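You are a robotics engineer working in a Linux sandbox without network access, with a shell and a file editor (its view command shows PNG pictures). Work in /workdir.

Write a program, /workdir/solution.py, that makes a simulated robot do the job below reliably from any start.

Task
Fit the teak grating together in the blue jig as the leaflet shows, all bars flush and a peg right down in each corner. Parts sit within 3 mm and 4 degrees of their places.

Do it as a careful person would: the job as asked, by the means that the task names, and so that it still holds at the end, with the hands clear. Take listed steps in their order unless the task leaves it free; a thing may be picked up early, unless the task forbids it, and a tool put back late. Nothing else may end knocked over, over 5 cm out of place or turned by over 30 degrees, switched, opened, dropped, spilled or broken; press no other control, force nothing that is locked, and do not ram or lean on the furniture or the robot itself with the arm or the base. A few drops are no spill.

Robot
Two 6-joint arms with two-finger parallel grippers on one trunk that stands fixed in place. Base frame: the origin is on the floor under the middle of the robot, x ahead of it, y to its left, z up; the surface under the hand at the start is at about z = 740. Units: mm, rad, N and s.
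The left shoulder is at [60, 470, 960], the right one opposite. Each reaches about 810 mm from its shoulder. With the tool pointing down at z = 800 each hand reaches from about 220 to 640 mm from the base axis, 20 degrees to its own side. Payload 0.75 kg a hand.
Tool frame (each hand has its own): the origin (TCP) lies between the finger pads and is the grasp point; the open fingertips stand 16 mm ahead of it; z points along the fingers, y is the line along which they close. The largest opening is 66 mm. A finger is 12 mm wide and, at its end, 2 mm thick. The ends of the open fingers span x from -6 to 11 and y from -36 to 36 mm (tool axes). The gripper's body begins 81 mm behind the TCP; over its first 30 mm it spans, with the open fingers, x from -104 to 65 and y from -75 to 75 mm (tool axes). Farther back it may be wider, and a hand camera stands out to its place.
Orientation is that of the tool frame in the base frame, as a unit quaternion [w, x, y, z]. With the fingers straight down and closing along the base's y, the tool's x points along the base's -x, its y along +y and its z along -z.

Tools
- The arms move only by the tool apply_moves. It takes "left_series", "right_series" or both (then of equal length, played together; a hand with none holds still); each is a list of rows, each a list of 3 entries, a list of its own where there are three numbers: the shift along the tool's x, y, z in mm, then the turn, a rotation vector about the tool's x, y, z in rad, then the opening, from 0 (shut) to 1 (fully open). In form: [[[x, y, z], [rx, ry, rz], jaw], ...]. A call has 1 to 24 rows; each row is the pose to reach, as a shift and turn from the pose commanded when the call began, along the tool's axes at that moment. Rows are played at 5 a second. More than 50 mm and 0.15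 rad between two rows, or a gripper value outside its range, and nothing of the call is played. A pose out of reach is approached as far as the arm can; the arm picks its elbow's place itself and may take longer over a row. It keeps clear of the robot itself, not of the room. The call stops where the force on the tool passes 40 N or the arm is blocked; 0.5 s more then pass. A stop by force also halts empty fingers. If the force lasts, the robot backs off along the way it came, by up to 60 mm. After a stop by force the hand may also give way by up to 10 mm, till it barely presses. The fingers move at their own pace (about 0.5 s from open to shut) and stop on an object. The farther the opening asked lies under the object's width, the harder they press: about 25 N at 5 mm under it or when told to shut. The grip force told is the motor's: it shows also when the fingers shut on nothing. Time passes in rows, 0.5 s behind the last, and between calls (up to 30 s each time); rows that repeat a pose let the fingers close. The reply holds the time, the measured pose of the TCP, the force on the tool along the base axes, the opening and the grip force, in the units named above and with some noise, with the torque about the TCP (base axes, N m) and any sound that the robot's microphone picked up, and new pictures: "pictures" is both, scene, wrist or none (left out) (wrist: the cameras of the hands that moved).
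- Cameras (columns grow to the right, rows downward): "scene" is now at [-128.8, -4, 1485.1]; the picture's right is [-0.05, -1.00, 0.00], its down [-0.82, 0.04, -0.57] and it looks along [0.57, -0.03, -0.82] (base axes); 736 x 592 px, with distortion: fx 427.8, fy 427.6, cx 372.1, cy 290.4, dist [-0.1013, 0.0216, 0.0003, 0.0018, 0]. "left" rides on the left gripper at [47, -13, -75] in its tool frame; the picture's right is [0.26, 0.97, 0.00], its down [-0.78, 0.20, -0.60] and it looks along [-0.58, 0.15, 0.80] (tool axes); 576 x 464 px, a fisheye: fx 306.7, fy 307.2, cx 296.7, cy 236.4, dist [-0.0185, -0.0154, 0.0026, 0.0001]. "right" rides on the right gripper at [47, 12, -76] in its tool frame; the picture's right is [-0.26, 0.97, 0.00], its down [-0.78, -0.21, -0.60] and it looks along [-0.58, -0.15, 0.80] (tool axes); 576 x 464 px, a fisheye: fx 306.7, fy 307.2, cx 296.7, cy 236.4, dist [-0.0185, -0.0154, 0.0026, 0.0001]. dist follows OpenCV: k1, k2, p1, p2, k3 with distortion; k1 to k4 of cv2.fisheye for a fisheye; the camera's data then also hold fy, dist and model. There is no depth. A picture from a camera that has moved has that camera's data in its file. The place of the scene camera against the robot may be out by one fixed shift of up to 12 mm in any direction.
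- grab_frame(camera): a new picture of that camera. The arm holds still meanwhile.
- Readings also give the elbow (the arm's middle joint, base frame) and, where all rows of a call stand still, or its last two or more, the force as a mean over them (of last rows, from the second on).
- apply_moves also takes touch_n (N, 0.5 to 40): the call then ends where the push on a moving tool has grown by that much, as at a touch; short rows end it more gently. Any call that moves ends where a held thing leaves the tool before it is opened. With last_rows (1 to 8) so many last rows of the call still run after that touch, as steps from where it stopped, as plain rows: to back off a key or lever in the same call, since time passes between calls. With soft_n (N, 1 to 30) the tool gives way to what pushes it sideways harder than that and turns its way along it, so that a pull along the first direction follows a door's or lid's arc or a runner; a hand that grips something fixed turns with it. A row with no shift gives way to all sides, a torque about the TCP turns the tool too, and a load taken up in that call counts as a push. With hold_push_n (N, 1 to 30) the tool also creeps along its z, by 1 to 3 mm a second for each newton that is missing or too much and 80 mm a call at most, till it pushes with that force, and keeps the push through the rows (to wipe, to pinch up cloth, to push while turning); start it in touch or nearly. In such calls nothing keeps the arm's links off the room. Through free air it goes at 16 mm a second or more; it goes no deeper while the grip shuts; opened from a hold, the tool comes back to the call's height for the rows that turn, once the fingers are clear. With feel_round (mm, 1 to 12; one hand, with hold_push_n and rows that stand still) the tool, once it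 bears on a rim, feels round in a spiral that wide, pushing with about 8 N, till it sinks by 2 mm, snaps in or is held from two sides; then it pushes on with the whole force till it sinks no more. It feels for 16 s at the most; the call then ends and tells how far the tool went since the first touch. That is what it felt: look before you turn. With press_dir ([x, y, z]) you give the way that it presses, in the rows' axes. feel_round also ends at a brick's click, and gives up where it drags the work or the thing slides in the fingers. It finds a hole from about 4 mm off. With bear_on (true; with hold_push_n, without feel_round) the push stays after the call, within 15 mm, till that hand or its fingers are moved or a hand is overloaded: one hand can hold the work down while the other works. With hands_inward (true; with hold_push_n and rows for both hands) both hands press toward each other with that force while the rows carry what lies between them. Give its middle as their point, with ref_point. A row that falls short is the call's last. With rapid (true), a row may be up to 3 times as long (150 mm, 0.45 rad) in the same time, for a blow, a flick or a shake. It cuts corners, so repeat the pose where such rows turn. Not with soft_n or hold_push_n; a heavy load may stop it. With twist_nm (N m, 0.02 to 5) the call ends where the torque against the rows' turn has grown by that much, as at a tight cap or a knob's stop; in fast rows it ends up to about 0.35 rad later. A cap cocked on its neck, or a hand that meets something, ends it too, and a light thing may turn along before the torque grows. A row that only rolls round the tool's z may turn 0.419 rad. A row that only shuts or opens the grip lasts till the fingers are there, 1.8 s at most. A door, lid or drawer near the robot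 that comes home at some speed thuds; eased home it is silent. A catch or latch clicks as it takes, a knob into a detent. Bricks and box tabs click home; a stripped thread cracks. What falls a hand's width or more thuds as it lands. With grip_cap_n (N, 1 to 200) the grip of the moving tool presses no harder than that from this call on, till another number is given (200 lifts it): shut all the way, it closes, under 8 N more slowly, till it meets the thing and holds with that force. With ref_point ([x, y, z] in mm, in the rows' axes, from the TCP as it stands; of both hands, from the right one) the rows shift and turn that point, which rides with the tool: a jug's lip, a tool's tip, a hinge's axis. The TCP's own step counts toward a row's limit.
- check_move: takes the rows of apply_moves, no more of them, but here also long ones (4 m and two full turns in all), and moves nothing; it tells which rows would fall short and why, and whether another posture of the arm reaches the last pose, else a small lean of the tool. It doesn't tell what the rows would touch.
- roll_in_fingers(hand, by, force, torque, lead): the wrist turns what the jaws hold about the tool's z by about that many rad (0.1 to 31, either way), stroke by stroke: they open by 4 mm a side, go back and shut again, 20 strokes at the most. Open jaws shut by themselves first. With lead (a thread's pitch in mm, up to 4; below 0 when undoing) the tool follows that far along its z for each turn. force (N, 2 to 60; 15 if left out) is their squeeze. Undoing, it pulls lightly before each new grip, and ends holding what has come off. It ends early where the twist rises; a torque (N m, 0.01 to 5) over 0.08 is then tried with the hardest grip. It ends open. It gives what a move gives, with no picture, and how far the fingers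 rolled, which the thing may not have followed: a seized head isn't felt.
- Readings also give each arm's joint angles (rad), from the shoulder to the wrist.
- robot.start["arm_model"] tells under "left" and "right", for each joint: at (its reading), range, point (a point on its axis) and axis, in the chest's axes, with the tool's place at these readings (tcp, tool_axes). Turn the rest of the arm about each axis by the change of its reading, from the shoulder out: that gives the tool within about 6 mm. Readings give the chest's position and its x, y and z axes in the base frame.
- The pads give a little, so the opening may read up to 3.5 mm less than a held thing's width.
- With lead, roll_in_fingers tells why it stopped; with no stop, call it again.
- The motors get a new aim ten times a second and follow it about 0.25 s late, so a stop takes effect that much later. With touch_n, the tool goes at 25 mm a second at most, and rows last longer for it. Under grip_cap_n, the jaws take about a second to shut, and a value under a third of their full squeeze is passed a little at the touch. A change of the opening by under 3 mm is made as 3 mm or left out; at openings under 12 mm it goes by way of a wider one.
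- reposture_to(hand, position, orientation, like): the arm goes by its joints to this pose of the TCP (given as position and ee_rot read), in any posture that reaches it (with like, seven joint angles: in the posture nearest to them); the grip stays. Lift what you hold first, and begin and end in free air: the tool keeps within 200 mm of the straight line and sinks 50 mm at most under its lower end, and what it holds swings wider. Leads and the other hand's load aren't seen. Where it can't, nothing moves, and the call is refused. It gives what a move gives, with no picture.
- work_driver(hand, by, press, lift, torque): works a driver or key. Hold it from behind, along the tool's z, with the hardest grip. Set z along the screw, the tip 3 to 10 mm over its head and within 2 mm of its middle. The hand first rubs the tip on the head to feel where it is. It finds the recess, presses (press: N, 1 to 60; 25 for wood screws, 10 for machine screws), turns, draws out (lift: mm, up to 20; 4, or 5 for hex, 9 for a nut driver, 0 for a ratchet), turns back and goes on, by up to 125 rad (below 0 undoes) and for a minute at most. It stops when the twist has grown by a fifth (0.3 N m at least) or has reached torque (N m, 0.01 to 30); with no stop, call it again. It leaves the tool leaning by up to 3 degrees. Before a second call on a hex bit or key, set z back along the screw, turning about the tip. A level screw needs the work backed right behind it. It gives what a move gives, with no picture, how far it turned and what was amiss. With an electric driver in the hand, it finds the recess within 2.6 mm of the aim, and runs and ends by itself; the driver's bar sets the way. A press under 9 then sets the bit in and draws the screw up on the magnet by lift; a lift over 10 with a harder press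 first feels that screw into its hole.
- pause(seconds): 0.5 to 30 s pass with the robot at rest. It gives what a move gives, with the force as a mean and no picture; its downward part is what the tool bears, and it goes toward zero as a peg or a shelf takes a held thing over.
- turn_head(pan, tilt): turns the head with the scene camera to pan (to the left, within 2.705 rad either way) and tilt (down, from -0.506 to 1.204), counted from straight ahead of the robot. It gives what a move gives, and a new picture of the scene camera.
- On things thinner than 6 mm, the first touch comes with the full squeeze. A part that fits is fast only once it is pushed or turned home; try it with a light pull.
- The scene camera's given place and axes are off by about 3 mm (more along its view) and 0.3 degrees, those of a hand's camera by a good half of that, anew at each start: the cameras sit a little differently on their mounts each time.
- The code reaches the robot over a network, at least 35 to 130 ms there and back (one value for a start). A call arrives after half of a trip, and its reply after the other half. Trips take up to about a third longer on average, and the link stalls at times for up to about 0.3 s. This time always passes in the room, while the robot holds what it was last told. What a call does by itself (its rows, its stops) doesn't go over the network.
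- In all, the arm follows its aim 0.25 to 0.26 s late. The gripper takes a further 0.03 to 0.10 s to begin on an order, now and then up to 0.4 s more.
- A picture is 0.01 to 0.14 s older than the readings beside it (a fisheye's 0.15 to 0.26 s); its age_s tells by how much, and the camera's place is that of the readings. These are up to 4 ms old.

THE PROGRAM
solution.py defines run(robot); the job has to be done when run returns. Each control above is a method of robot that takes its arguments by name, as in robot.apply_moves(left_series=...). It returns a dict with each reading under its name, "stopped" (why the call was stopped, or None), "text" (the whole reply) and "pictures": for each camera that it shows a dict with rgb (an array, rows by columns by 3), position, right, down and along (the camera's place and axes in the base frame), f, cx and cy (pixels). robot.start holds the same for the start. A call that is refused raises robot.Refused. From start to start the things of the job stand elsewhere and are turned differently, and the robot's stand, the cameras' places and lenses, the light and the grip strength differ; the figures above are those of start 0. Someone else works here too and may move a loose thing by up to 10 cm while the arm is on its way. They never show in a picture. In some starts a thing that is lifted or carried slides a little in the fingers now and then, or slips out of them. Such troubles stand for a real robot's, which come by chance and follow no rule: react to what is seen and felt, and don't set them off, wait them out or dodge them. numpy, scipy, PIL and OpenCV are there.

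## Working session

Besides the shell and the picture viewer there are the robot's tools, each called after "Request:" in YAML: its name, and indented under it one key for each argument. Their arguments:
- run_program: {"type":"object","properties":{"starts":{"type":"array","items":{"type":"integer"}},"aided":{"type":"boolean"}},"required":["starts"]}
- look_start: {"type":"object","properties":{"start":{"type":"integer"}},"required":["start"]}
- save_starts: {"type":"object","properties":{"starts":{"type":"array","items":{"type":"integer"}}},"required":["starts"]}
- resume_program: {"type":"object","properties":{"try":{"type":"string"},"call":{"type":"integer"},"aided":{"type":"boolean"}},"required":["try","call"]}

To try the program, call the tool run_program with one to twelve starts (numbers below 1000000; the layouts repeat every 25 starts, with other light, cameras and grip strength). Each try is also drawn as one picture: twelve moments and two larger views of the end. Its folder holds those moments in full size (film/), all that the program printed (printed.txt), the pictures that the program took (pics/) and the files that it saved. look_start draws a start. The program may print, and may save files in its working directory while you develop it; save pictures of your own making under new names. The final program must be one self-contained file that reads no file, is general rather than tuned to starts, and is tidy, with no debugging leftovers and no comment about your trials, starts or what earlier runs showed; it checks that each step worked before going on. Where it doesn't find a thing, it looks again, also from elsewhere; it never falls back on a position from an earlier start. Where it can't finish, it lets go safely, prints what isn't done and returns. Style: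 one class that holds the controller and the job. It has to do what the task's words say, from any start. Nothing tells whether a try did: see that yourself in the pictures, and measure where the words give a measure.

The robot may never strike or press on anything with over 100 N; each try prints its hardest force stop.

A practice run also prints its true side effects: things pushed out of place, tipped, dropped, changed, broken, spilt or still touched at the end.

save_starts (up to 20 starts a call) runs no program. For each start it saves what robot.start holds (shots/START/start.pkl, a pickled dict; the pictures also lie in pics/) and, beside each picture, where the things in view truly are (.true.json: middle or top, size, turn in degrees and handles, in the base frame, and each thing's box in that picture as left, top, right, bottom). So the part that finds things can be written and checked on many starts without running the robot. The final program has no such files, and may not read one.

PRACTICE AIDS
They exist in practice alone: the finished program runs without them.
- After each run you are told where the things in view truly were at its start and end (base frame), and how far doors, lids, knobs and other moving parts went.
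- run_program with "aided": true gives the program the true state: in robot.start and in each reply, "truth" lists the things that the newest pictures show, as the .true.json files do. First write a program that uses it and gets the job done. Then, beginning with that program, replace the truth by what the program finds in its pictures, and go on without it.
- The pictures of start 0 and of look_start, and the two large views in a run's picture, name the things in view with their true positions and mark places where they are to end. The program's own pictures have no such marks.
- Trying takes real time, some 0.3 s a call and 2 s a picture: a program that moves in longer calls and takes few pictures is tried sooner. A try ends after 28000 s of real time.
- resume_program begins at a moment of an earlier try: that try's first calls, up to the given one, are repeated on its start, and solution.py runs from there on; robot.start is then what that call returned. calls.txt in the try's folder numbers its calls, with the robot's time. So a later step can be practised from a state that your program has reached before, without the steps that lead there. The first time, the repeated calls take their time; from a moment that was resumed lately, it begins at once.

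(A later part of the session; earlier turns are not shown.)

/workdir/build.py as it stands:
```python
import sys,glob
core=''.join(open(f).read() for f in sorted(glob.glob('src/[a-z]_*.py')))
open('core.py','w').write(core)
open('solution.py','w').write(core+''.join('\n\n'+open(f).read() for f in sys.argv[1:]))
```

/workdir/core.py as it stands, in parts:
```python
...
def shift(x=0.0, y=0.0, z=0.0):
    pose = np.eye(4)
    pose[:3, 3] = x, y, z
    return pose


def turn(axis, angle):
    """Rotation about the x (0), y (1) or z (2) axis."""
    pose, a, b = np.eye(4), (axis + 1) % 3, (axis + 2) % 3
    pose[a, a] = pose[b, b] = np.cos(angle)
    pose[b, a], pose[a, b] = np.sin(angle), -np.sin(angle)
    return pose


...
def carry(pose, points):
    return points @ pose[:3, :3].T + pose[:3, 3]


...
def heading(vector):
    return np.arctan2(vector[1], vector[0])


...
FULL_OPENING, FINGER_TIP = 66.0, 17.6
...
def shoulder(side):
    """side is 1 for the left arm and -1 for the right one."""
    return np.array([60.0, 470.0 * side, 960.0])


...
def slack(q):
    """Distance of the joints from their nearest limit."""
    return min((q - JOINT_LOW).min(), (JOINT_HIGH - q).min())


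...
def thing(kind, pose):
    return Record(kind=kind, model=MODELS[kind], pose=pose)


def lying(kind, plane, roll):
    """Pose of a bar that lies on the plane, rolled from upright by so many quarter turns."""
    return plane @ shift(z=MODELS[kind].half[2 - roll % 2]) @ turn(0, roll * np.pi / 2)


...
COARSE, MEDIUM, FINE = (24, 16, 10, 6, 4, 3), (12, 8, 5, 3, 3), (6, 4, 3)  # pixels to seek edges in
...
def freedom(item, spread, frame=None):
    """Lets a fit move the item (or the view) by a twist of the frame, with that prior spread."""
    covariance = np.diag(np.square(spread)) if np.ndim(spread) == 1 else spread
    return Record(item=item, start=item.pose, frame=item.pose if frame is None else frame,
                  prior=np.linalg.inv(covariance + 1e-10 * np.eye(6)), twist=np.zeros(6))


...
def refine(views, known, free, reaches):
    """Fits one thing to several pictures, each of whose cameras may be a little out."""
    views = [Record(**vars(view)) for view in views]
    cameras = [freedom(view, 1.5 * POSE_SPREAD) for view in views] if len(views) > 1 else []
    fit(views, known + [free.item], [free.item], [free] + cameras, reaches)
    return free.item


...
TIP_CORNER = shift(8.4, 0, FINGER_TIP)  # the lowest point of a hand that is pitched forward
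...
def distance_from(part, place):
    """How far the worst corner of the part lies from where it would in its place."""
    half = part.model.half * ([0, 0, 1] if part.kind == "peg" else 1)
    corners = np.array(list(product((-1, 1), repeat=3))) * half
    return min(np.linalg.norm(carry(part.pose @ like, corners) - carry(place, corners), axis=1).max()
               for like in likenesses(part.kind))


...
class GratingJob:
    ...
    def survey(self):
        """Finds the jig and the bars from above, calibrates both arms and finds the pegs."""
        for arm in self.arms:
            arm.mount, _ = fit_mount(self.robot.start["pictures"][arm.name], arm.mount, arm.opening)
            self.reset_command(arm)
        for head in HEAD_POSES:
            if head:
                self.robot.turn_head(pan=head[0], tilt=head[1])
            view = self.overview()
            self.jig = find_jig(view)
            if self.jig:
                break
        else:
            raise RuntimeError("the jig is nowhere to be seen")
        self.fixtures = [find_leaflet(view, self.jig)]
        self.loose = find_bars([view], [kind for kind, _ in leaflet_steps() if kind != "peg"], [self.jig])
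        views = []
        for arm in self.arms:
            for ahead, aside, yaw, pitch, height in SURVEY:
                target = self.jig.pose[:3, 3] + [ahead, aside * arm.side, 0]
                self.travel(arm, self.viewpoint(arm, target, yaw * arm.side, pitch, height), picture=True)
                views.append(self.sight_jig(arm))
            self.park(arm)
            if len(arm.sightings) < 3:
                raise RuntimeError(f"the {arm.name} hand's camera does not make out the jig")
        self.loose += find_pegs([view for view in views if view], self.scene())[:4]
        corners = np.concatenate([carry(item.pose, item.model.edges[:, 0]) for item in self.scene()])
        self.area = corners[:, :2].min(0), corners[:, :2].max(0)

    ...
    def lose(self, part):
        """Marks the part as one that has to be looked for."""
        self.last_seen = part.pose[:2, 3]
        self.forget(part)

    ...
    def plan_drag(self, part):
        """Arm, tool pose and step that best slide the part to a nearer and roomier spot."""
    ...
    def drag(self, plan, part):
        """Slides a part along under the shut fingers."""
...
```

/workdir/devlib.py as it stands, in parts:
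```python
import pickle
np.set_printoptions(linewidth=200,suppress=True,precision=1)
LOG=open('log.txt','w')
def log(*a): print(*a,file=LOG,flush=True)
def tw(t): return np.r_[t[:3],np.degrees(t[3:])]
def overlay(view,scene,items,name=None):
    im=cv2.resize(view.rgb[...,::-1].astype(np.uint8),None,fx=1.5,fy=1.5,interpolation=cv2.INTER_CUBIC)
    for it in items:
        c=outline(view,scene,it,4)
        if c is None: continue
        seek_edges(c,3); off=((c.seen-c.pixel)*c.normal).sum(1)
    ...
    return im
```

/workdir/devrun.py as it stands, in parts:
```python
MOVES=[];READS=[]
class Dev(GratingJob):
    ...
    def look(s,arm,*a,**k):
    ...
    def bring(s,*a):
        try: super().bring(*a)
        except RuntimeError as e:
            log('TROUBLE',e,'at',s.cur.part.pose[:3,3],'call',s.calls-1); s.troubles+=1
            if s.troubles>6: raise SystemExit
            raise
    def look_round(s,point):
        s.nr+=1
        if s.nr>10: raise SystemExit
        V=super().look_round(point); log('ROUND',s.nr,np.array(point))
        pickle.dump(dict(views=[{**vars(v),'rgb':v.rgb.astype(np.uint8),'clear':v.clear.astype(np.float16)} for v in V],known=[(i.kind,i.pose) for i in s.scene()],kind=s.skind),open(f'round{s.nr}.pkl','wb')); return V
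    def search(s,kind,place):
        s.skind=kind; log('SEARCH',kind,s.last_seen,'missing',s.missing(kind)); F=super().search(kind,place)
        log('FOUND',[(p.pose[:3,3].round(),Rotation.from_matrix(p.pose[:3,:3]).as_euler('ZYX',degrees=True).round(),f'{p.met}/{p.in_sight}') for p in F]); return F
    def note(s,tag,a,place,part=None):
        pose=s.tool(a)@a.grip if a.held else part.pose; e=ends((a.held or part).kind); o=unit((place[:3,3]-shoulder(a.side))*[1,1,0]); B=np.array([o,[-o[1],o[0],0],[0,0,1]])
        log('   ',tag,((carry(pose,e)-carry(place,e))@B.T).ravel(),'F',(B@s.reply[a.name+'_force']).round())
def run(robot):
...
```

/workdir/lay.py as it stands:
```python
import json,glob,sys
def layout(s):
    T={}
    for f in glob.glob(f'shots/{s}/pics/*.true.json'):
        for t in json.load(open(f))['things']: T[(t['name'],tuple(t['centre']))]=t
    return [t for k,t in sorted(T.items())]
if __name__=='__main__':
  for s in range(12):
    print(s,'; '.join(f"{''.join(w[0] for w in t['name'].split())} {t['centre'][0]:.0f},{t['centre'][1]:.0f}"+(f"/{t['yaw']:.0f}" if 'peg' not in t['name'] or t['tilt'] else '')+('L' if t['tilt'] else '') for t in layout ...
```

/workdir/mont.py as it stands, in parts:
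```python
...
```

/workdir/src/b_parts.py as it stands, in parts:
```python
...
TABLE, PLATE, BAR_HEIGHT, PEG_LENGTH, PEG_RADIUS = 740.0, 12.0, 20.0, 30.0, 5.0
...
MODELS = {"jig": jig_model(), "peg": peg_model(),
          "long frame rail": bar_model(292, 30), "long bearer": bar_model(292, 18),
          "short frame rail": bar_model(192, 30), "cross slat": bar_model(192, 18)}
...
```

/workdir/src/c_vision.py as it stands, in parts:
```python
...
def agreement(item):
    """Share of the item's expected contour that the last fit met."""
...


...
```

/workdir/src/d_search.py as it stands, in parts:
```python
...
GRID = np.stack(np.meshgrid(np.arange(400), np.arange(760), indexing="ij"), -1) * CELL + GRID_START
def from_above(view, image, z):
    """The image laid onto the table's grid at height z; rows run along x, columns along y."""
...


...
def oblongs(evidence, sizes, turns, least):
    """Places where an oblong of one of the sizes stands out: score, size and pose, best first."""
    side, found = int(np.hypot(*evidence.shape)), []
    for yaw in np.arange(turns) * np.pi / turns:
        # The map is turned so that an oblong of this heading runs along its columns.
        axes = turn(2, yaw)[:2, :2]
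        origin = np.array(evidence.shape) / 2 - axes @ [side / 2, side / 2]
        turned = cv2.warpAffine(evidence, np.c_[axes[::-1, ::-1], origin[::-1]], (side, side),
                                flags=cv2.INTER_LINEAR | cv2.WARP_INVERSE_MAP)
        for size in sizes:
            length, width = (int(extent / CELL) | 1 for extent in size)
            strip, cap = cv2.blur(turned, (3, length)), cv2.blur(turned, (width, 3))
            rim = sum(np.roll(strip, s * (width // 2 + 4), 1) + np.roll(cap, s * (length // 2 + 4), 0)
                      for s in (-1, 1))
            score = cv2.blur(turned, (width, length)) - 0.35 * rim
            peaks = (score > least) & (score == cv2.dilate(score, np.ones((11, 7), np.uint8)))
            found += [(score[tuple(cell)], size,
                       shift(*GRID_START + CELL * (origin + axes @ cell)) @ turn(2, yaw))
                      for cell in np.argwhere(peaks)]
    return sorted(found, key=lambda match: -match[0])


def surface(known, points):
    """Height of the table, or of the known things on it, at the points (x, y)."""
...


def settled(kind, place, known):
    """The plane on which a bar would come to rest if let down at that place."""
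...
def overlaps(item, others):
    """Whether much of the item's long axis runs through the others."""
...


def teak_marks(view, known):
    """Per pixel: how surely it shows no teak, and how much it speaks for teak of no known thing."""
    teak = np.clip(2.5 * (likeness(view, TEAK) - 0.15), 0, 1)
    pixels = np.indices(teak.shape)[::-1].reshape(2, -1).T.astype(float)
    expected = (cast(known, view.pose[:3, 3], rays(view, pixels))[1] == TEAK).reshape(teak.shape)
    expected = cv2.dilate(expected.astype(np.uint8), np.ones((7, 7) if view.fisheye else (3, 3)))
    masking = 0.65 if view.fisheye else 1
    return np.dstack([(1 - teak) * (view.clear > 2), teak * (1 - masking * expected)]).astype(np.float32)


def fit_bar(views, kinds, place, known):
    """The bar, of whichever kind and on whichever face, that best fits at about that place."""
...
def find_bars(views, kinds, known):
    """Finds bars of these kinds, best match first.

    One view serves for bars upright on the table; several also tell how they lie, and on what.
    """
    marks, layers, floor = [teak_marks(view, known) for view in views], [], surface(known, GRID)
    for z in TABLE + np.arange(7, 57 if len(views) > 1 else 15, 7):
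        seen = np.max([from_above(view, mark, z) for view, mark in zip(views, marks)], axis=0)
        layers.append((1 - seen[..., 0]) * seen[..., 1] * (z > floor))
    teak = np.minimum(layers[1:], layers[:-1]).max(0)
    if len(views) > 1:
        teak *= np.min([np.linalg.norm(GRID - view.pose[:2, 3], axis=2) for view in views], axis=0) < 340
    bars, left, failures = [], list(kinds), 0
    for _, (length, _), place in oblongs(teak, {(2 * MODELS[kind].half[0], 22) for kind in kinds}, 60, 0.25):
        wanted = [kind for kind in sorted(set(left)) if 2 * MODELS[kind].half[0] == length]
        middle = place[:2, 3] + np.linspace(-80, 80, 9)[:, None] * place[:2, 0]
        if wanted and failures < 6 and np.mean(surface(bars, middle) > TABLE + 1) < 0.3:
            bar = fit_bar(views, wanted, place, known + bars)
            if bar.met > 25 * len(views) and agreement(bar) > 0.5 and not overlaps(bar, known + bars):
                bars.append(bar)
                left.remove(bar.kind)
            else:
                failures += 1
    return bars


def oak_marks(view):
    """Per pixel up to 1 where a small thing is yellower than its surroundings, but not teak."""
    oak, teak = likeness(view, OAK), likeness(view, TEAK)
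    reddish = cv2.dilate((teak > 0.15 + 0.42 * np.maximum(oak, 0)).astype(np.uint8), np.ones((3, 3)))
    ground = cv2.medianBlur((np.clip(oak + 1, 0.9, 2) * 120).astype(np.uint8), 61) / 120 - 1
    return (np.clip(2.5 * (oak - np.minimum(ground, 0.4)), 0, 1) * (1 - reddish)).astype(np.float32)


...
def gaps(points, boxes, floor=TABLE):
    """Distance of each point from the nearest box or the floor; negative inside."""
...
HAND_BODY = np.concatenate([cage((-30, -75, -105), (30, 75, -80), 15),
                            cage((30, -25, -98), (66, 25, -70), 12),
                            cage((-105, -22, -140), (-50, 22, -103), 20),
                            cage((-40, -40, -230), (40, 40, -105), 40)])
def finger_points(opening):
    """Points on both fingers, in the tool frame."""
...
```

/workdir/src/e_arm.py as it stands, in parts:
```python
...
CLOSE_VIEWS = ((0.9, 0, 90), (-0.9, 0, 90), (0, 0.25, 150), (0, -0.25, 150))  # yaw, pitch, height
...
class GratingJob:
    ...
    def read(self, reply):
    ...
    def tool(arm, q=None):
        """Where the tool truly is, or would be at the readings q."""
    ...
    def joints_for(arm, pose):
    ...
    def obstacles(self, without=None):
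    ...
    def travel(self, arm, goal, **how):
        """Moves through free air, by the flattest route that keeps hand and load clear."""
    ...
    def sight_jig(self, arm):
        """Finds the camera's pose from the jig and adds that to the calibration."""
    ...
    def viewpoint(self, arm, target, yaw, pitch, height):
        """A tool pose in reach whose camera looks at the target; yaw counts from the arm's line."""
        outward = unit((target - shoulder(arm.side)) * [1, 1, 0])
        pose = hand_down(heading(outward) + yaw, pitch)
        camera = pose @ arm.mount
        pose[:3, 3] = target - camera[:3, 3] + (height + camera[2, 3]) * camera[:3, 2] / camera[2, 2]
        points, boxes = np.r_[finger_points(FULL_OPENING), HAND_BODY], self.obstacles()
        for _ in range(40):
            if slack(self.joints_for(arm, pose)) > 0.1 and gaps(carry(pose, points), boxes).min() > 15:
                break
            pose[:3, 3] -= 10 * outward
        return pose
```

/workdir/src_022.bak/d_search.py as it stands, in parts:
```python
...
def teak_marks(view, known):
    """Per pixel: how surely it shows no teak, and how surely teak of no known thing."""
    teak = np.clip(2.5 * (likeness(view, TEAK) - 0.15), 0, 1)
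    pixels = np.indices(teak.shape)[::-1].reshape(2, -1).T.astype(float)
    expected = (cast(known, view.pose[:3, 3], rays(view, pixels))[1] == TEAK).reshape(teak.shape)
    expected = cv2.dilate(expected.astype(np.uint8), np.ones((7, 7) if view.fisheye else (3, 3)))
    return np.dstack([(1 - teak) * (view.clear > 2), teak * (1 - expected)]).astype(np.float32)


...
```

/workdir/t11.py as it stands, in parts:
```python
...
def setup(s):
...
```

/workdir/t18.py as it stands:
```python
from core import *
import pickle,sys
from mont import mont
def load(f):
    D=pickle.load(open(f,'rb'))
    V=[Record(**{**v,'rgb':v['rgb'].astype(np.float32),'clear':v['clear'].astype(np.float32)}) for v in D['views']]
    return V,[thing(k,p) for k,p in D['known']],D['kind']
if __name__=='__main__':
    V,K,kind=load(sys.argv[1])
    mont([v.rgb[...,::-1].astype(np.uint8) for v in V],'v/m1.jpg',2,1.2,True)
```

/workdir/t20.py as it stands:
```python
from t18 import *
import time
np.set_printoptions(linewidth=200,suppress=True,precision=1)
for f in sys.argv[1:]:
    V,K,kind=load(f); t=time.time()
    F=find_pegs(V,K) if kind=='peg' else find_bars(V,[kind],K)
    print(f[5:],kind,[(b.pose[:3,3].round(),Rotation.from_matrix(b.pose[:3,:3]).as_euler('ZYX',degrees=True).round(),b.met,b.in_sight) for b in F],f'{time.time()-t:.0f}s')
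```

View /workdir/v/m1.jpg

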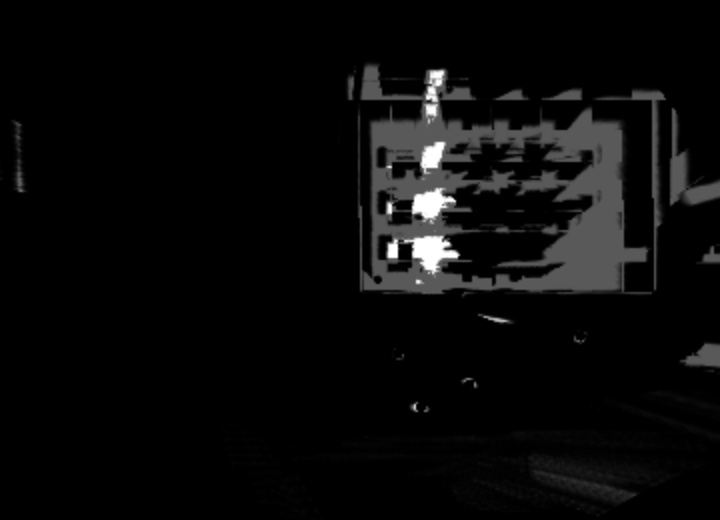

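```bash
cd /workdir && cat > ed.py <<'E'
def sub(path, old, new):
    s=open(path).read(); assert s.count(old)==1,(path,old,s.count(old)); open(path,'w').write(s.replace(old,new))
def between(path, a, b, new):
    s=open(path).read(); assert s.count(a)==1,(a,s.count(a)); i=s.index(a); j=s.index(b,i); open(path,'w').write(s[:i]+new+s[j:])
A='src/a_geom.py'; B='src/b_parts.py'; C='src/c_vision.py'; F='src/f_job.py'; D='src/d_search.py'; G='src/d_zgrips.py'; E='src/e_arm.py'
E
python - <<'E'
from ed import *
sub(D,'''how much it speaks for teak of no known thing''','how surely teak of no known thing')
sub(D,'''    masking = 0.65 if view.fisheye else 1
''','')
sub(D,'(1 - masking * expected)','(1 - expected)')
sub(D,'''            strip, cap = cv2.blur(turned, (3, length)), cv2.blur(turned, (width, 3))
''','''            strip, cap = (cv2.blur(np.maximum(turned, 0), shape) for shape in ((3, length), (width, 3)))
''')
between(D,'    marks, layers, floor =','def oak_marks','''    marks, layers, floor = [teak_marks(view, known) for view in views], [], surface(known, GRID)
    several = len(views) > 1
    for z in TABLE + np.arange(7, 57 if several else 15, 7):
        none, new = np.max([from_above(view, mark, z) for view, mark in zip(views, marks)], 0).transpose(2, 0, 1)
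        none = np.maximum(none, z < floor)
        layers.append((1 - none) * new - 0.3 * several * none)
    teak = np.minimum(layers[1:], layers[:-1]).max(0)
    if several:
        teak *= np.min([np.linalg.norm(GRID - view.pose[:2, 3], axis=2) for view in views], axis=0) < 340
    bars, left, failures = [], list(kinds), []
    for _, (length, _), place in oblongs(teak, {(2 * MODELS[kind].half[0], 22) for kind in kinds}, 60,
                                         0.12 if several else 0.25):
        wanted = [kind for kind in sorted(set(left)) if 2 * MODELS[kind].half[0] == length]
        middle = place[:2, 3] + np.linspace(-80, 80, 9)[:, None] * place[:2, 0]
        fresh = len(failures) < 8 and all(abs(middle - other).max() > 9 for other in failures)
        if wanted and fresh and np.mean(surface(bars, middle) > TABLE + 1) < 0.3:
            bar = fit_bar(views, wanted, place, known + bars)
            if bar.met > 20 * len(views) and agreement(bar) > 0.55 and not overlaps(bar, known + bars):
                bars.append(bar)
                left.remove(bar.kind)
            else:
                failures.append(middle)
    return bars


''')
E
python build.py; python t19.py runs/022_start30/round4.pkl 2>/dev/null;python t20.py runs/022_start*/round[1-6].pkl; cat t9.py
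```

```text
[(0.37, array([540., 121.]), 177), (0.36, array([540., 120.]), 0), (0.36, array([540., 120.]), 174), (0.32, array([599., 670.]), 156), (0.32, array([597., 671.]), 156), (0.32, array([595., 672.]), 156), (0.32, array([593., 673.]), 156), (0.32, array([591., 673.]), 156)]
[540.3 120.7] 762.0 -> [543.6 119.2 772. ] [ 179.8   -0.  -180. ] 68 141 False
[540. 120.] 762.0 -> [543.8 119.2 772. ] [  0.4   0.  180. ] 75 146 False
[598.8 670.1] 740.0 -> [598.8 670.2 750.2] [156.1   0.5   0.4] 8 15 False
[589.6 674.2] 740.0 -> [589.7 674.4 750. ] [156.1   0.    0. ] 8 16 False
[580.5 678.2] 740.0 -> [580.6 678.5 749.9] [156.1   0.8  89.6] 10 21 False
[571.4 682.3] 740.0 -> [571.5 682.7 750.3] [156.1   0.7  92.1] 10 18 False
[600.5 673.3] 740.0 -> [599.4 674.4 750. ] [162.2   1.1 -88.8] 14 23 False
[591.  676.4] 740.0 -> [590.4 677.6 749. ] [162.2   0.  -90. ] 12 24 False
022_start27/round1.pkl cross slat [(array([ 742., -194.,  749.]), array([115.,   0., -90.]), 459, 459)] 6s
022_start28/round1.pkl cross slat [(array([ 316., -235.,  750.]), array([87.,  0.,  0.]), 510, 552)] 5s
022_start29/round1.pkl long frame rail [(array([715., 542., 750.]), array([169.,   0.,   0.]), 755, 772)] 6s
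022_start30/round1.pkl long frame rail [(array([494., 332., 750.]), array([-0.,  0.,  0.]), 830, 907)] 6s
022_start30/round2.pkl long frame rail [(array([492., 333., 750.]), array([-1.,  0., -0.]), 805, 872)] 7s
022_start30/round3.pkl cross slat [(array([512., 119., 772.]), array([ 0., -0.,  0.]), 126, 135)] 7s
022_start30/round4.pkl cross slat [] 10s
022_start30/round5.pkl cross slat [(array([512., 119., 772.]), array([ 0., -0.,  0.]), 156, 159)] 8s
022_start30/round6.pkl cross slat [] 6s
022_start32/round1.pkl short frame rail [(array([624., 465., 750.]), array([177.,   0.,  -0.]), 586, 615)] 6s
from core import *
import pickle,time,sys
from lay import layout
np.set_printoptions(linewidth=200,suppress=True,precision=1)
for s in range(12):
    D=pickle.load(open(f'runs/009_start{s}/data.pkl','rb')); v=make_view(D['scene']); j=thing('jig',D['jig']); T=layout(s); t=time.time()
    B=find_bars([v],[k for k,_ in leaflet_steps()[:10]],[j]); t1=time.time()-t; out=[]
    for b in B:
        m=min(T,key=lambda t:np.linalg.norm(b.pose[:3,3]-t['centre'])); e=np.linalg.norm(b.pose[:3,3]-m['centre'])
        out.append(f"{e:.0f}/{agreement(b):.2f}"+('' if m['name']==b.kind else '!'+b.kind))
    V=[]
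    for d in D['views']: w=make_view(d['P']); w.pose=d['pose']; V.append(w)
    t=time.time(); P=find_pegs(V,[j]+B); t2=time.time()-t; o2=[]
    for b in P:
        m=min(T,key=lambda t:np.linalg.norm(b.pose[:3,3]-t['centre'])); e=b.pose[:3,3]-m['centre']
        o2.append(f"{agreement(b):.2f}({b.in_sight}){np.linalg.norm(e):.0f}")
    L=find_leaflet(v,j)
    print(s,len(B),sum("!" in o for o in out)," ".join(o2),f"{t2:.1f}s")
```

```bash
cd /workdir && python - <<'E'
from ed import *
between(D,'def fit_bar','def find_bars','''def fit_bar(views, kinds, place, known):
    """The bar, of whichever kind and on whichever face, that best fits at about that place."""
    guesses, several = [], len(views) > 1
    level, tilting = [6, 6, 0, 0, 0, 0.04], [6, 6, 5, 0.25, 0.05, 0.04]
    for spread, slide in [(level, 0)] + [(tilting, slide) for slide in (0, -14, 14, -28, 28)] * several:
        plane = settled(kinds[0], place @ shift(slide), known)
        for kind, roll in product(kinds, range(4 if several else 1)):
            bar = thing(kind, lying(kind, plane, roll))
            free = freedom(bar, spread, bar.pose @ turn(0, -roll * np.pi / 2))
            guesses.append(refine(views, known, free, COARSE[1:] if several else (4, 3, 3)))
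        if max(map(agreement, guesses)) > 0.8 or max(bar.met for bar in guesses) < 30:
            break
    return max(guesses, key=agreement)


''')
E
python build.py; python t20.py runs/022_start30/round[3-9].pkl; python t9.py
```

```text
022_start30/round3.pkl cross slat [(array([512., 119., 772.]), array([ 0., -0.,  0.]), 126, 135)] 6s
022_start30/round4.pkl cross slat [(array([512., 119., 772.]), array([-180.,    0.,   -0.]), 136, 141)] 9s
022_start30/round5.pkl cross slat [(array([512., 119., 772.]), array([ 0., -0.,  0.]), 156, 159)] 7s
022_start30/round6.pkl cross slat [] 6s
022_start30/round7.pkl cross slat [] 6s
022_start30/round8.pkl cross slat [] 6s
022_start30/round9.pkl cross slat [] 6s
0 10 0 0.95(145)3 0.89(42)2 0.85(60)2 0.79(56)3 5.2s
1 10 0 0.95(162)14 0.93(125)13 0.92(103)13 0.65(72)14 5.7s
2 10 0 0.96(158)11 0.92(72)11 0.91(156)10 0.87(95)11 5.6s
3 10 0 0.95(130)6 0.94(121)7 0.91(72)7 0.84(65)7 5.6s
4 10 0 0.94(83)10 0.94(132)10 0.91(72)11 0.71(61)10 5.2s
5 10 0 0.95(135)5 0.90(66)5 0.88(112)5 0.77(21)6 5.1s
6 10 0 0.96(113)3 0.96(107)2 0.93(120)2 0.89(99)2 5.3s
7 10 0 0.92(125)9 0.86(31)8 0.77(72)10 0.64(9)10 4.8s
8 10 0 0.94(98)14 0.92(161)14 0.91(76)14 0.74(72)15 4.9s
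9 10 0 0.94(72)12 0.93(78)13 0.90(68)13 0.77(72)12 4.8s
10 10 0 0.93(132)7 0.91(111)7 0.81(72)7 0.59(51)6 6.6s
11 10 0 0.94(84)3 0.94(74)3 0.89(118)3 0.81(118)3 4.9s
```

```bash
cd /workdir && python - <<'E'
s=open('devrun.py').read()
s=s.replace('''    def look_round(s,point):
        s.nr+=1
        if s.nr>10: raise SystemExit
        V=super().look_round(point); log''','''    def truth(s,kind,point):
        T=[t for t in s.reply.get('truth',[]) if kind.split()[-1] in t['name'] and np.linalg.norm(np.array(t['centre'][:2])-point[:2])<200 and not any(np.linalg.norm(f.pose[:3,3]-t['centre'])<16 for f in s.fitted)]
        return [(t['centre'],t['yaw'],t['tilt']) for t in T]
    def look_round(s,arm,point,angles):
        if len(angles)==2: return super().look_round(arm,point,angles)
        s.nr+=1; s.sr+=1
        if s.sr>5: raise SystemExit
        V=super().look_round(arm,point,angles); log''')
s=s.replace("np.array(point))\n","np.array(point),s.truth(s.skind,np.array(point)))\n")
s=s.replace("s.skind=kind; log","s.skind=kind; s.sr=0; log")
s=s.replace("s.troubles>6","s.troubles>MAXT").replace("MOVES=[];READS=[]","MAXT=8")
s=s.replace("'F',(B@s.reply[a.name+'_force']).round())","'F',(B@s.reply[a.name+'_force']).round(),*([f'{part.met}/{part.in_sight} dist {distance_from(part,place):.1f}'] if part else []))")
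s=s.replace("    def note(s","""    def drag(s,plan,part):
        s.cur=Record(part=part); log('DRAG',part.kind,part.pose[:3,3],plan.arm.name,plan.step,'pitch',round(np.arccos(-plan.pose[2,2]),2),'cost',round(plan.cost,1),'call',s.calls-1); super().drag(plan,part)
    def show_load(s,arm):
        log('SHOW'); super().show_load(arm)
    def note(s""")
open('devrun.py','w').write(s)
E
cat > devdrag.py <<'E'
def run(robot):
    J=Dev(robot); J.survey()
    far=sorted([p for p in J.loose if p.kind!='peg'],key=lambda p:-min(np.linalg.norm(p.pose[:2,3]-shoulder(s)[:2]) for s in (1,-1)))
    for part in far[:1]+far[3:10:2]+[p for p in J.loose if p.kind=='peg'][:0]:
        plan=J.plan_drag(part); p0=part.pose
        if not np.isfinite(plan.cost): print('no drag'); continue
        J.drag(plan,part); J.lose(part); F=J.search(part.kind,J.jig.pose@shift(z=200))
        print(part.kind,p0[:2,3].round(),'yaw',round(np.degrees(heading(p0[:,0]))),'pitch',round(np.arccos(-plan.pose[2,2]),2),'step',plan.step[:2].round(),'went',[((f.pose-p0)[:2,3].round(),Rotation.from_matrix(f.pose[:3,:3]).as_euler('ZYX',degrees=True).round()) for f in F])
E
python build.py devlib.py devrun.py devdrag.py; grep -n "truth" -m3 shots/0/pics/000_scene.true.json | head -2
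```

```text
(no output)
```

Request:
run_program:
  starts: [2,8]

```text
start 2: the program crashed; ended at 301 s after 96 calls; force stops 0; side effects: none; picture: runs/023_start2/film.png
truly, at the start (base frame, mm): long frame rail middle [584.0, 338.0, 750.0], turned -5.0 degrees; long bearer middle [527.0, 207.0, 750.0], turned -5.0 degrees; long bearer middle [581.0, 469.0, 750.0], turned -13.0 degrees; long frame rail middle [550.0, 280.0, 750.0], turned 0.0 degrees; short frame rail middle [438.0, -300.0, 750.0], turned -89.0 degrees; cross slat middle [377.0, -147.0, 750.0], turned 94.0 degrees; cross slat middle [520.0, -304.0, 750.0], turned 84.0 degrees; cross slat middle [375.0, -439.0, 750.0], turned 88.0 degrees; cross slat middle [718.0, -204.0, 750.0], turned 105.0 degrees; short frame rail middle [602.0, -357.0, 750.0], turned -102.0 degrees; oak peg middle [434.0, 115.0, 755.0], turned -166.0 degrees; oak peg middle [371.0, -4.0, 755.0], turned -138.0 degrees; oak peg middle [430.0, -117.0, 755.0], turned -39.0 degrees; oak peg middle [415.0, -174.0, 755.0], turned -52.0 degrees
truly, at the end (base frame, mm): long frame rail middle [584.0, 338.0, 750.0], turned -5.0 degrees; long bearer middle [503.0, 209.0, 750.0], turned -6.0 degrees; long bearer middle [581.0, 469.0, 750.0], turned -13.0 degrees; long frame rail middle [579.0, 267.0, 750.0], turned 0.0 degrees; short frame rail middle [438.0, -300.0, 750.0], turned -89.0 degrees; cross slat middle [351.0, -97.0, 750.0], turned 95.0 degrees; cross slat middle [520.0, -304.0, 750.0], turned 84.0 degrees; cross slat middle [355.0, -429.0, 750.0], turned 88.0 degrees; cross slat middle [734.0, -257.0, 750.0], turned 104.0 degrees; short frame rail middle [602.0, -357.0, 750.0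], turned -102.0 degrees; oak peg middle [434.0, 115.0, 755.0], turned -166.0 degrees; oak peg middle [371.0, -4.0, 755.0], turned -138.0 degrees; oak peg middle [430.0, -117.0, 755.0], turned -39.0 degrees; oak peg middle [415.0, -174.0, 755.0], turned -52.0 degrees
cross slat [ 729. -201.] yaw 105 pitch 0.6 step [ 15. -58.] went [(array([ 16., -52.]), array([104.,   0.,   0.]))]
long bearer [536. 215.] yaw 175 pitch 0.2 step [-30.   3.] went [(array([-24.,  -2.]), array([175.,   0.,  -0.]))]
long frame rail [559. 287.] yaw 1 pitch 0.2 step [ 26. -15.] went [(array([ 31., -14.]), array([ 0.,  0., -0.]))]
cross slat [ 384. -144.] yaw 94 pitch 0.2 step [-33.  50.] went [(array([-23.,  52.]), array([95.,  0., -0.]))]
Traceback (most recent call last):
  File "solution.py", line 1704, in run
    J.drag(plan,part); J.lose(part); F=J.search(part.kind,J.jig.pose@shift(z=200))
                                       ~~~~~~~~^^^^^^^^^^^^^^^^^^^^^^^^^^^^^^^^^^^
  File "solution.py", line 1682, in search
    s.skind=kind; s.sr=0; log('SEARCH',kind,s.last_seen,'missing',s.missing(kind)); F=super().search(kind,place)
                                                                                      ~~~~~~~~~~~~~~^^^^^^^^^^^^
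  File "solution.py", line 1174, in search
    views = self.look_round(self.arms[int(spot[1] < 0)], spot, CLOSE_VIEWS)
  File "solution.py", line 1679, in look_round
    V=super().look_round(arm,point,angles); log('ROUND',s.nr,np.array(point),s.truth(s.skind,np.array(point)))
  File "solution.py", line 1158, in look_round
    self.travel(arm, self.viewpoint(arm, np.r_[point[:2], TABLE], *angle), picture=True)
    ~~~~~~~~~~~^^^^^^^^^^^^^^^^^^^^^^^^^^^^^^^^^^^^^^^^^^^^^^^^^^^^^^^^^^^^^^^^^^^^^^^^^
  File "solution.py", line 992, in travel
    raise RuntimeError("there is no free way for the arm")
RuntimeError: there is no free way for the arm

start 8: the program ran to its end; ended at 302 s after 94 calls; force stops 0; side effects: none; picture: runs/023_start8/film.png
truly, at the start (base frame, mm): long frame rail middle [505.0, 439.0, 750.0], turned 0.0 degrees; long bearer middle [574.0, 297.0, 750.0], turned -6.0 degrees; long bearer middle [497.0, 518.0, 750.0], turned -177.0 degrees; long frame rail middle [560.0, 384.0, 750.0], turned -1.0 degrees; short frame rail middle [466.0, -255.0, 750.0], turned -89.0 degrees; cross slat middle [397.0, -168.0, 750.0], turned 88.0 degrees; cross slat middle [508.0, -230.0, 750.0], turned -90.0 degrees; cross slat middle [570.0, -289.0, 750.0], turned -88.0 degrees; cross slat middle [735.0, -257.0, 750.0], turned 89.0 degrees; short frame rail middle [642.0, -207.0, 750.0], turned -107.0 degrees; oak peg middle [425.0, 185.0, 755.0], turned -155.0 degrees; oak peg middle [349.0, 181.0, 755.0], turned -148.0 degrees; oak peg middle [338.0, 96.0, 755.0], turned 95.0 degrees; oak peg middle [364.0, -27.0, 755.0], turned 131.0 degrees
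truly, at the end (base frame, mm): long frame rail middle [505.0, 439.0, 750.0], turned 0.0 degrees; long bearer middle [574.0, 297.0, 750.0], turned -6.0 degrees; long bearer middle [527.0, 510.0, 750.0], turned -177.0 degrees; long frame rail middle [560.0, 384.0, 750.0], turned -1.0 degrees; short frame rail middle [466.0, -255.0, 750.0], turned -89.0 degrees; cross slat middle [380.0, -177.0, 750.0], turned 88.0 degrees; cross slat middle [529.0, -206.0, 750.0], turned -90.0 degrees; cross slat middle [561.0, -268.0, 750.0], turned -88.0 degrees; cross slat middle [735.0, -257.0, 750.0], turned 89.0 degrees; short frame rail middle [642.0, -207.0, 750.0], turned -107.0 degrees; oak peg middle [425.0, 185.0, 755.0], turned -155.0 degrees; oak peg middle [349.0, 181.0, 755.0], turned -148.0 degrees; oak peg middle [338.0, 96.0, 755.0], turned 95.0 degrees; oak peg middle [364.0, -27.0, 755.0], turned 131.0 degrees
cross slat [ 754. -262.] yaw 90 pitch 0.85 step [ -0. -60.] went [(array([-2.,  4.]), array([90., -0.,  0.]))]
cross slat [ 586. -291.] yaw 92 pitch 0.2 step [-16.  25.] went [(array([-8., 21.]), array([92., -0., -0.]))]
cross slat [ 524. -231.] yaw 90 pitch 0.2 step [15. 26.] went [(array([21., 24.]), array([90.,  0., -0.]))]
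cross slat [ 412. -168.] yaw 88 pitch 0.2 step [-26. -14.] went [(array([-15.,  -8.]), array([88.,  0., -0.]))]
long bearer [510. 520.] yaw 3 pitch 0.2 step [ 27. -13.] went [(array([31., -9.]), array([ 3., -0.,  0.]))]
```

```bash
cd /workdir && sed -n 1,12p runs/023_start8/log.txt | cut -c1-150; sed -n 1,5p runs/023_start2/log.txt | cut -c1-150; sed -n 16,28p runs/023_start8/calls.txt | cut -c1-220; ls runs/023_start8/pics | sed -n 12,24p | tr '\n' ' '
```

```text
DRAG cross slat [ 754.  -261.7  750. ] right [ -0.3 -60.    0. ] pitch 0.85 cost 26.1 call 17
      l001 t76 cam [-0.4 -0.7 -0.2 -0.2 -0.1 -0. ] jig 0/0 part 234/246 
      aim 1.5 [0.8 0.8] h 6.6
SEARCH cross slat [ 752.1 -318.5] missing 1
      l002 t99 cam [-0.3 -0.6 -0.5 -0.   0.1  0. ] jig 0/0 part 234/246 
      l003 t106 cam [ 0.4 -0.4  0.4 -0.1  0.  -0.1] jig 33/34 part 234/246 
      l004 t110 cam [-1.5 -0.4 -1.  -0.1  0.1  0. ] jig 33/34 part 234/246 
      l005 t113 cam [ 0.1  0.  -0.  -0.1 -0.   0. ] jig 33/34 part 234/246 
ROUND 1 [ 753.7 -261.8] []
FOUND [(array([ 752., -258.,  750.]), array([90., -0.,  0.]), '437/440')]
DRAG cross slat [ 585.6 -290.8  750. ] right [-15.9  25.4   0. ] pitch 0.2 cost -24.6 call 31
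      l006 t123 cam [-0.7 -0.4 -0.3 -0.2  0.   0. ] jig 33/34 part 232/232 
DRAG cross slat [ 729.1 -201.1  750. ] right [ 15.1 -58.1   0. ] pitch 0.6 cost 28.2 call 17
      l001 t74 cam [-0.  -0.3  2.   0.  -0.2  0. ] jig 93/111 part 205/233 
      aim 1.5 [2.9 0.4 0.4] h 5.2
SEARCH cross slat [ 745.4 -259.5] missing 1
      l002 t98 cam [-0.4 -1.  -0.8  0.1  0.  -0.1] jig 187/202 part 205/233 
16 57.6 s apply_moves
17 63.3 s apply_moves
18 64.5 s apply_moves
19 75.9 s apply_moves
20 77.2 s apply_moves
21 78.7 s apply_moves
22 79.9 s apply_moves
23 83.3 s apply_moves
24 84.6 s apply_moves
25 86.2 s apply_moves
26 87.1 s reposture_to
27 91.9 s apply_moves
28 92.0 s grab_frame
009_left.png 010_left.json 010_left.png 012_left.json 012_left.png 014_left.json 014_left.png 017_right.json 017_right.png 019_right.json 019_right.png 020_right.json 020_right.png 
```

```bash
cd /workdir && ls runs/023_start8/pics | grep png | sed -n 10,18p | tr '\n' ' '; python mont.py v/m1.jpg 2 1.1 1 $(ls runs/023_start8/pics/*_right.png | sed -n '6,9p')
```

```text
017_right.png 019_right.png 020_right.png 022_right.png 024_right.png 028_right.png 031_right.png 036_right.png 040_scene.png 
```

View /workdir/v/m1.jpg

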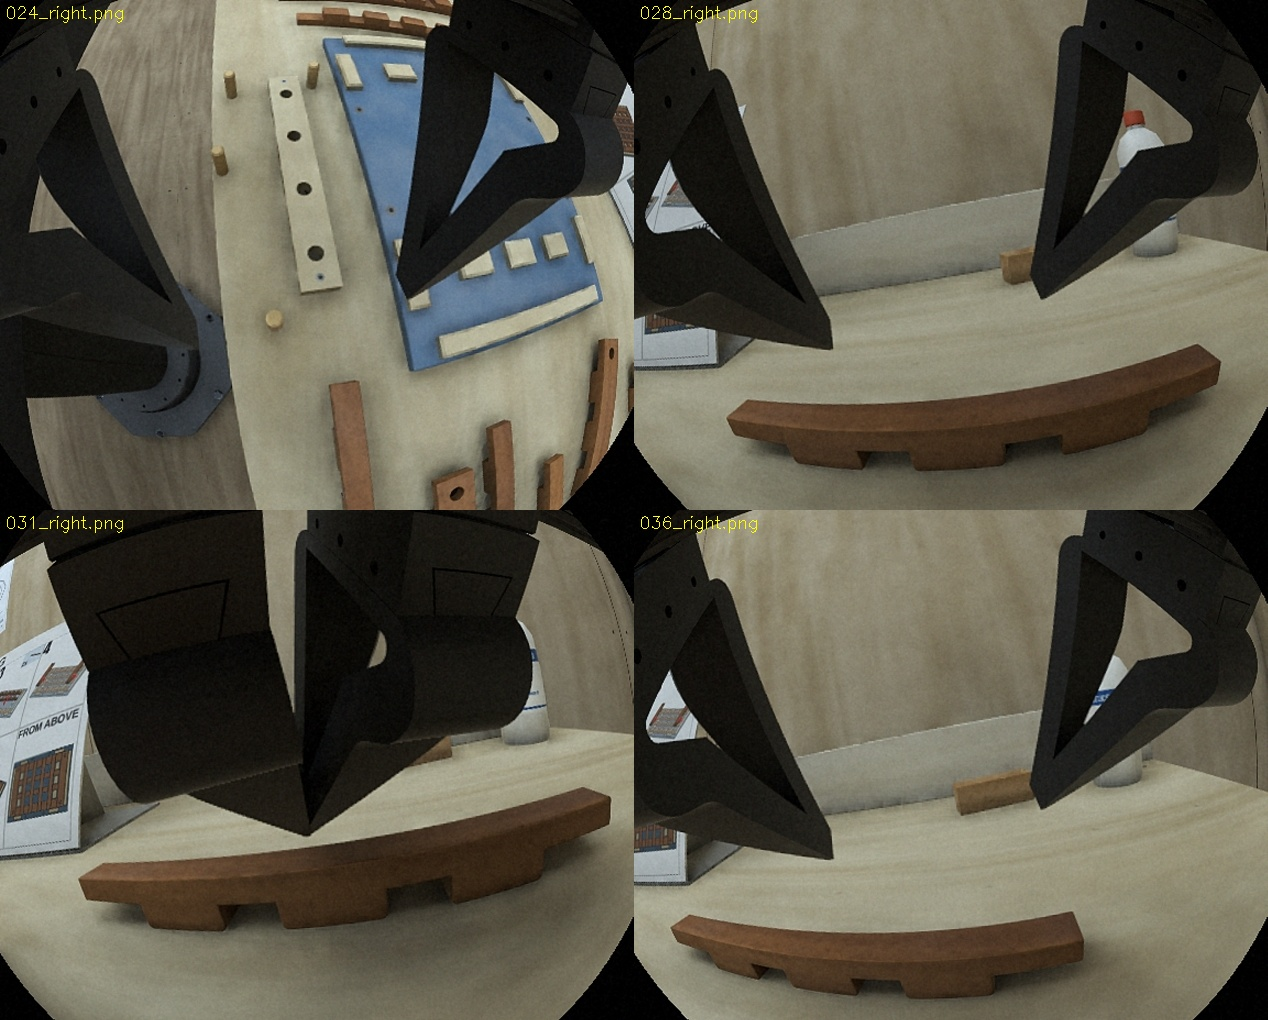

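```bash
cd /workdir && python - <<'E'
from ed import *
between(E,'        points, boxes = np.r_[finger_points(FULL_OPENING), HAND_BODY], self.obstacles()\n','        return pose\n','''        points, boxes = np.r_[finger_points(FULL_OPENING), HAND_BODY], self.obstacles()
        for back in sorted(range(-200, 400, 10), key=abs):
            option = shift(*-back * outward) @ pose
            if slack(self.joints_for(arm, option)) > 0.1 and gaps(carry(option, points), boxes).min() > 15:
                return option
''')
s=open(E).read(); s=s.replace('''                return option
        return pose
''','''                return option
        return None
'''); open(E,'w').write(s)
sub(F,'''            self.travel(arm, self.viewpoint(arm, np.r_[point[:2], TABLE], *angle), picture=True)
            views.append(self.look(arm))
''','''            pose = self.viewpoint(arm, np.r_[point[:2], TABLE], *angle)
            if pose is not None:
                self.travel(arm, pose, picture=True)
                views.append(self.look(arm))
''')
sub(F,'''                self.travel(arm, self.viewpoint(arm, target, yaw * arm.side, pitch, height), picture=True)
                views.append(self.sight_jig(arm))
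''','''                pose = self.viewpoint(arm, target, yaw * arm.side, pitch, height)
                if pose is not None:
                    self.travel(arm, pose, picture=True)
                    views.append(self.sight_jig(arm))
''')
E
cat > t21.py <<'E'
from t11 import *
J=setup(2); a=J.arms[1]
for t in ((355,-429),(260,-470),(260,-80),(300,0),(800,-200),(700,0)):
    for ang in CLOSE_VIEWS:
        p=J.viewpoint(a,np.r_[t,TABLE],*ang); print(t,ang,None if p is None else (p[:3,3].round(),(J.joints_for(a,p)*100).round()))
E
python build.py; python t21.py; cat > devdrag.py <<'E'
class D2(Dev):
    def follow(s,arm,path,**k):
        if len(path)==12 and not k.get('learn',True):
            for i in range(4):
                log('  z',s.tool(arm)@TIP_CORNER[:,3],'F',s.reply[arm.name+'_force'],(1000*(arm.command-arm.q)).round(),arm.q[1].round(3))
                super().follow(arm,path[3*i:3*i+3],picture=True,**k)
            log('  z',s.tool(arm)@TIP_CORNER[:,3],'F',s.reply[arm.name+'_force'],(1000*(arm.command-arm.q)).round())
        else: return super().follow(arm,path,**k)
def run(robot):
    J=D2(robot); J.survey()
    part=sorted([p for p in J.loose if p.kind!='peg'],key=lambda p:-min(np.linalg.norm(p.pose[:2,3]-shoulder(s)[:2]) for s in (1,-1)))[0]
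    for k in range(3):
        plan=J.plan_drag(part); p0=part.pose
        J.drag(plan,part); J.lose(part); F=J.search(part.kind,J.jig.pose@shift(z=200))
        print(part.kind,p0[:2,3].round(),'yaw',round(np.degrees(heading(p0[:,0]))),'pitch',round(np.arccos(-plan.pose[2,2]),2),'step',plan.step[:2].round(),'went',[((f.pose-p0)[:2,3].round(),Rotation.from_matrix(f.pose[:3,:3]).as_euler('ZYX',degrees=True).round()) for f in F]); part=F[0]
E
python build.py devlib.py devrun.py devdrag.py
```

```text
(355, -429) (0.9, 0, 90) (array([ 303., -481.,  830.]), array([  -3.,   -6.,  254.,   -6.,   63., -105.]))
(355, -429) (-0.9, 0, 90) (array([ 316., -366.,  830.]), array([ 41.,   3., 242.,  -6.,  67., 120.]))
(355, -429) (0, 0.25, 150) (array([ 234., -407.,  890.]), array([ 47., -65., 278., -17.,  75.,  42.]))
(355, -429) (0, -0.25, 150) (array([ 288., -412.,  890.]), array([ 25., -10., 233.,  -3., 113.,  12.]))
(260, -470) (0.9, 0, 90) (array([ 221., -514.,  830.]), array([ -27.,  -30.,  279.,   -6.,   62., -115.]))
(260, -470) (-0.9, 0, 90) (array([ 230., -403.,  830.]), array([ 41., -24., 274.,  -6.,  62., 134.]))
(260, -470) (0, 0.25, 150) (array([   3., -432.,  890.]), array([284., -67., 279., -13., 124., 289.]))
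(260, -470) (0, -0.25, 150) (array([ 196., -444.,  890.]), array([ 16., -43., 264.,  -2., 115.,  17.]))
(260, -80) (0.9, 0, 90) (array([ 272., -152.,  830.]), array([102.,  31., 200.,  -6.,  81., -95.]))
(260, -80) (-0.9, 0, 90) (array([187., -76., 830.]), array([130.,  40., 185.,  -6.,  88., 113.]))
(260, -80) (0, 0.25, 150) (array([ 141., -229.,  890.]), array([135., -33., 257., -16.,  64.,  34.]))
(260, -80) (0, -0.25, 150) (array([ 207., -125.,  890.]), array([120.,  32., 176.,  -4., 129.,  11.]))
(300, 0) (0.9, 0, 90) (array([312., -72., 830.]), array([104.,  54., 159.,  -6.,  99., -94.]))
(300, 0) (-0.9, 0, 90) (array([227.,   4., 830.]), array([127.,  65., 141.,  -6., 108., 109.]))
(300, 0) (0, 0.25, 150) (array([ 181., -149.,  890.]), array([128.,  -4., 228., -13.,  64.,  25.]))
(300, 0) (0, -0.25, 150) (array([247., -45., 890.]), array([118.,  61., 128.,  -4., 149.,  10.]))
(800, -200) (0.9, 0, 90) (array([ 638., -306.,  830.]), array([ 30., 105.,  62.,  -6., 145., -93.]))
(800, -200) (-0.9, 0, 90) (array([ 599., -202.,  830.]), array([ 48., 107.,  58.,  -6., 147., 105.]))
(800, -200) (0, 0.25, 150) (array([ 611., -228.,  890.]), array([ 44.,  74., 104.,  -8., 110.,  12.]))
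(800, -200) (0, -0.25, 150) (array([ 562., -259.,  890.]), array([ 42.,  98.,  59.,  -5., 181.,   9.]))
(700, 0) (0.9, 0, 90) (array([ 566., -153.,  830.]), array([ 58., 103.,  66.,  -6., 143., -93.]))
(700, 0) (-0.9, 0, 90) (array([499., -64., 830.]), array([ 77., 105.,  62.,  -6., 145., 106.]))
(700, 0) (0, 0.25, 150) (array([527., -80., 890.]), array([ 73.,  77.,  97.,  -8., 113.,  12.]))
(700, 0) (0, -0.25, 150) (array([ 480., -129.,  890.]), array([ 71.,  96.,  63.,  -5., 179.,   9.]))
```

Request:
run_program:
  starts: [8]

```text
start 8: the program ran to its end; ended at 231 s after 73 calls; force stops 0; side effects: none; picture: runs/024_start8/film.png
truly, at the start (base frame, mm): long frame rail middle [505.0, 439.0, 750.0], turned 0.0 degrees; long bearer middle [574.0, 297.0, 750.0], turned -6.0 degrees; long bearer middle [497.0, 518.0, 750.0], turned -177.0 degrees; long frame rail middle [560.0, 384.0, 750.0], turned -1.0 degrees; short frame rail middle [466.0, -255.0, 750.0], turned -89.0 degrees; cross slat middle [397.0, -168.0, 750.0], turned 88.0 degrees; cross slat middle [508.0, -230.0, 750.0], turned -90.0 degrees; cross slat middle [570.0, -289.0, 750.0], turned -88.0 degrees; cross slat middle [735.0, -257.0, 750.0], turned 89.0 degrees; short frame rail middle [642.0, -207.0, 750.0], turned -107.0 degrees; oak peg middle [425.0, 185.0, 755.0], turned -155.0 degrees; oak peg middle [349.0, 181.0, 755.0], turned -148.0 degrees; oak peg middle [338.0, 96.0, 755.0], turned 95.0 degrees; oak peg middle [364.0, -27.0, 755.0], turned 131.0 degrees
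truly, at the end (base frame, mm): long frame rail middle [505.0, 439.0, 750.0], turned 0.0 degrees; long bearer middle [574.0, 297.0, 750.0], turned -6.0 degrees; long bearer middle [497.0, 518.0, 750.0], turned -177.0 degrees; long frame rail middle [560.0, 384.0, 750.0], turned -1.0 degrees; short frame rail middle [466.0, -255.0, 750.0], turned -89.0 degrees; cross slat middle [397.0, -168.0, 750.0], turned 88.0 degrees; cross slat middle [508.0, -230.0, 750.0], turned -90.0 degrees; cross slat middle [570.0, -289.0, 750.0], turned -88.0 degrees; cross slat middle [735.0, -257.0, 750.0], turned 89.0 degrees; short frame rail middle [642.0, -207.0, 750.0], turned -107.0 degrees; oak peg middle [425.0, 185.0, 755.0], turned -155.0 degrees; oak peg middle [349.0, 181.0, 755.0], turned -148.0 degrees; oak peg middle [338.0, 96.0, 755.0], turned 95.0 degrees; oak peg middle [364.0, -27.0, 755.0], turned 131.0 degrees
cross slat [ 754. -262.] yaw 90 pitch 0.85 step [ -0. -60.] went [(array([-2.,  4.]), array([90., -0.,  0.]))]
cross slat [ 752. -258.] yaw 90 pitch 0.85 step [ -0. -60.] went [(array([-0.,  0.]), array([90.,  0.,  0.]))]
cross slat [ 752. -258.] yaw 90 pitch 0.85 step [ -0. -60.] went [(array([-0.,  0.]), array([90., -0.,  0.]))]
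```

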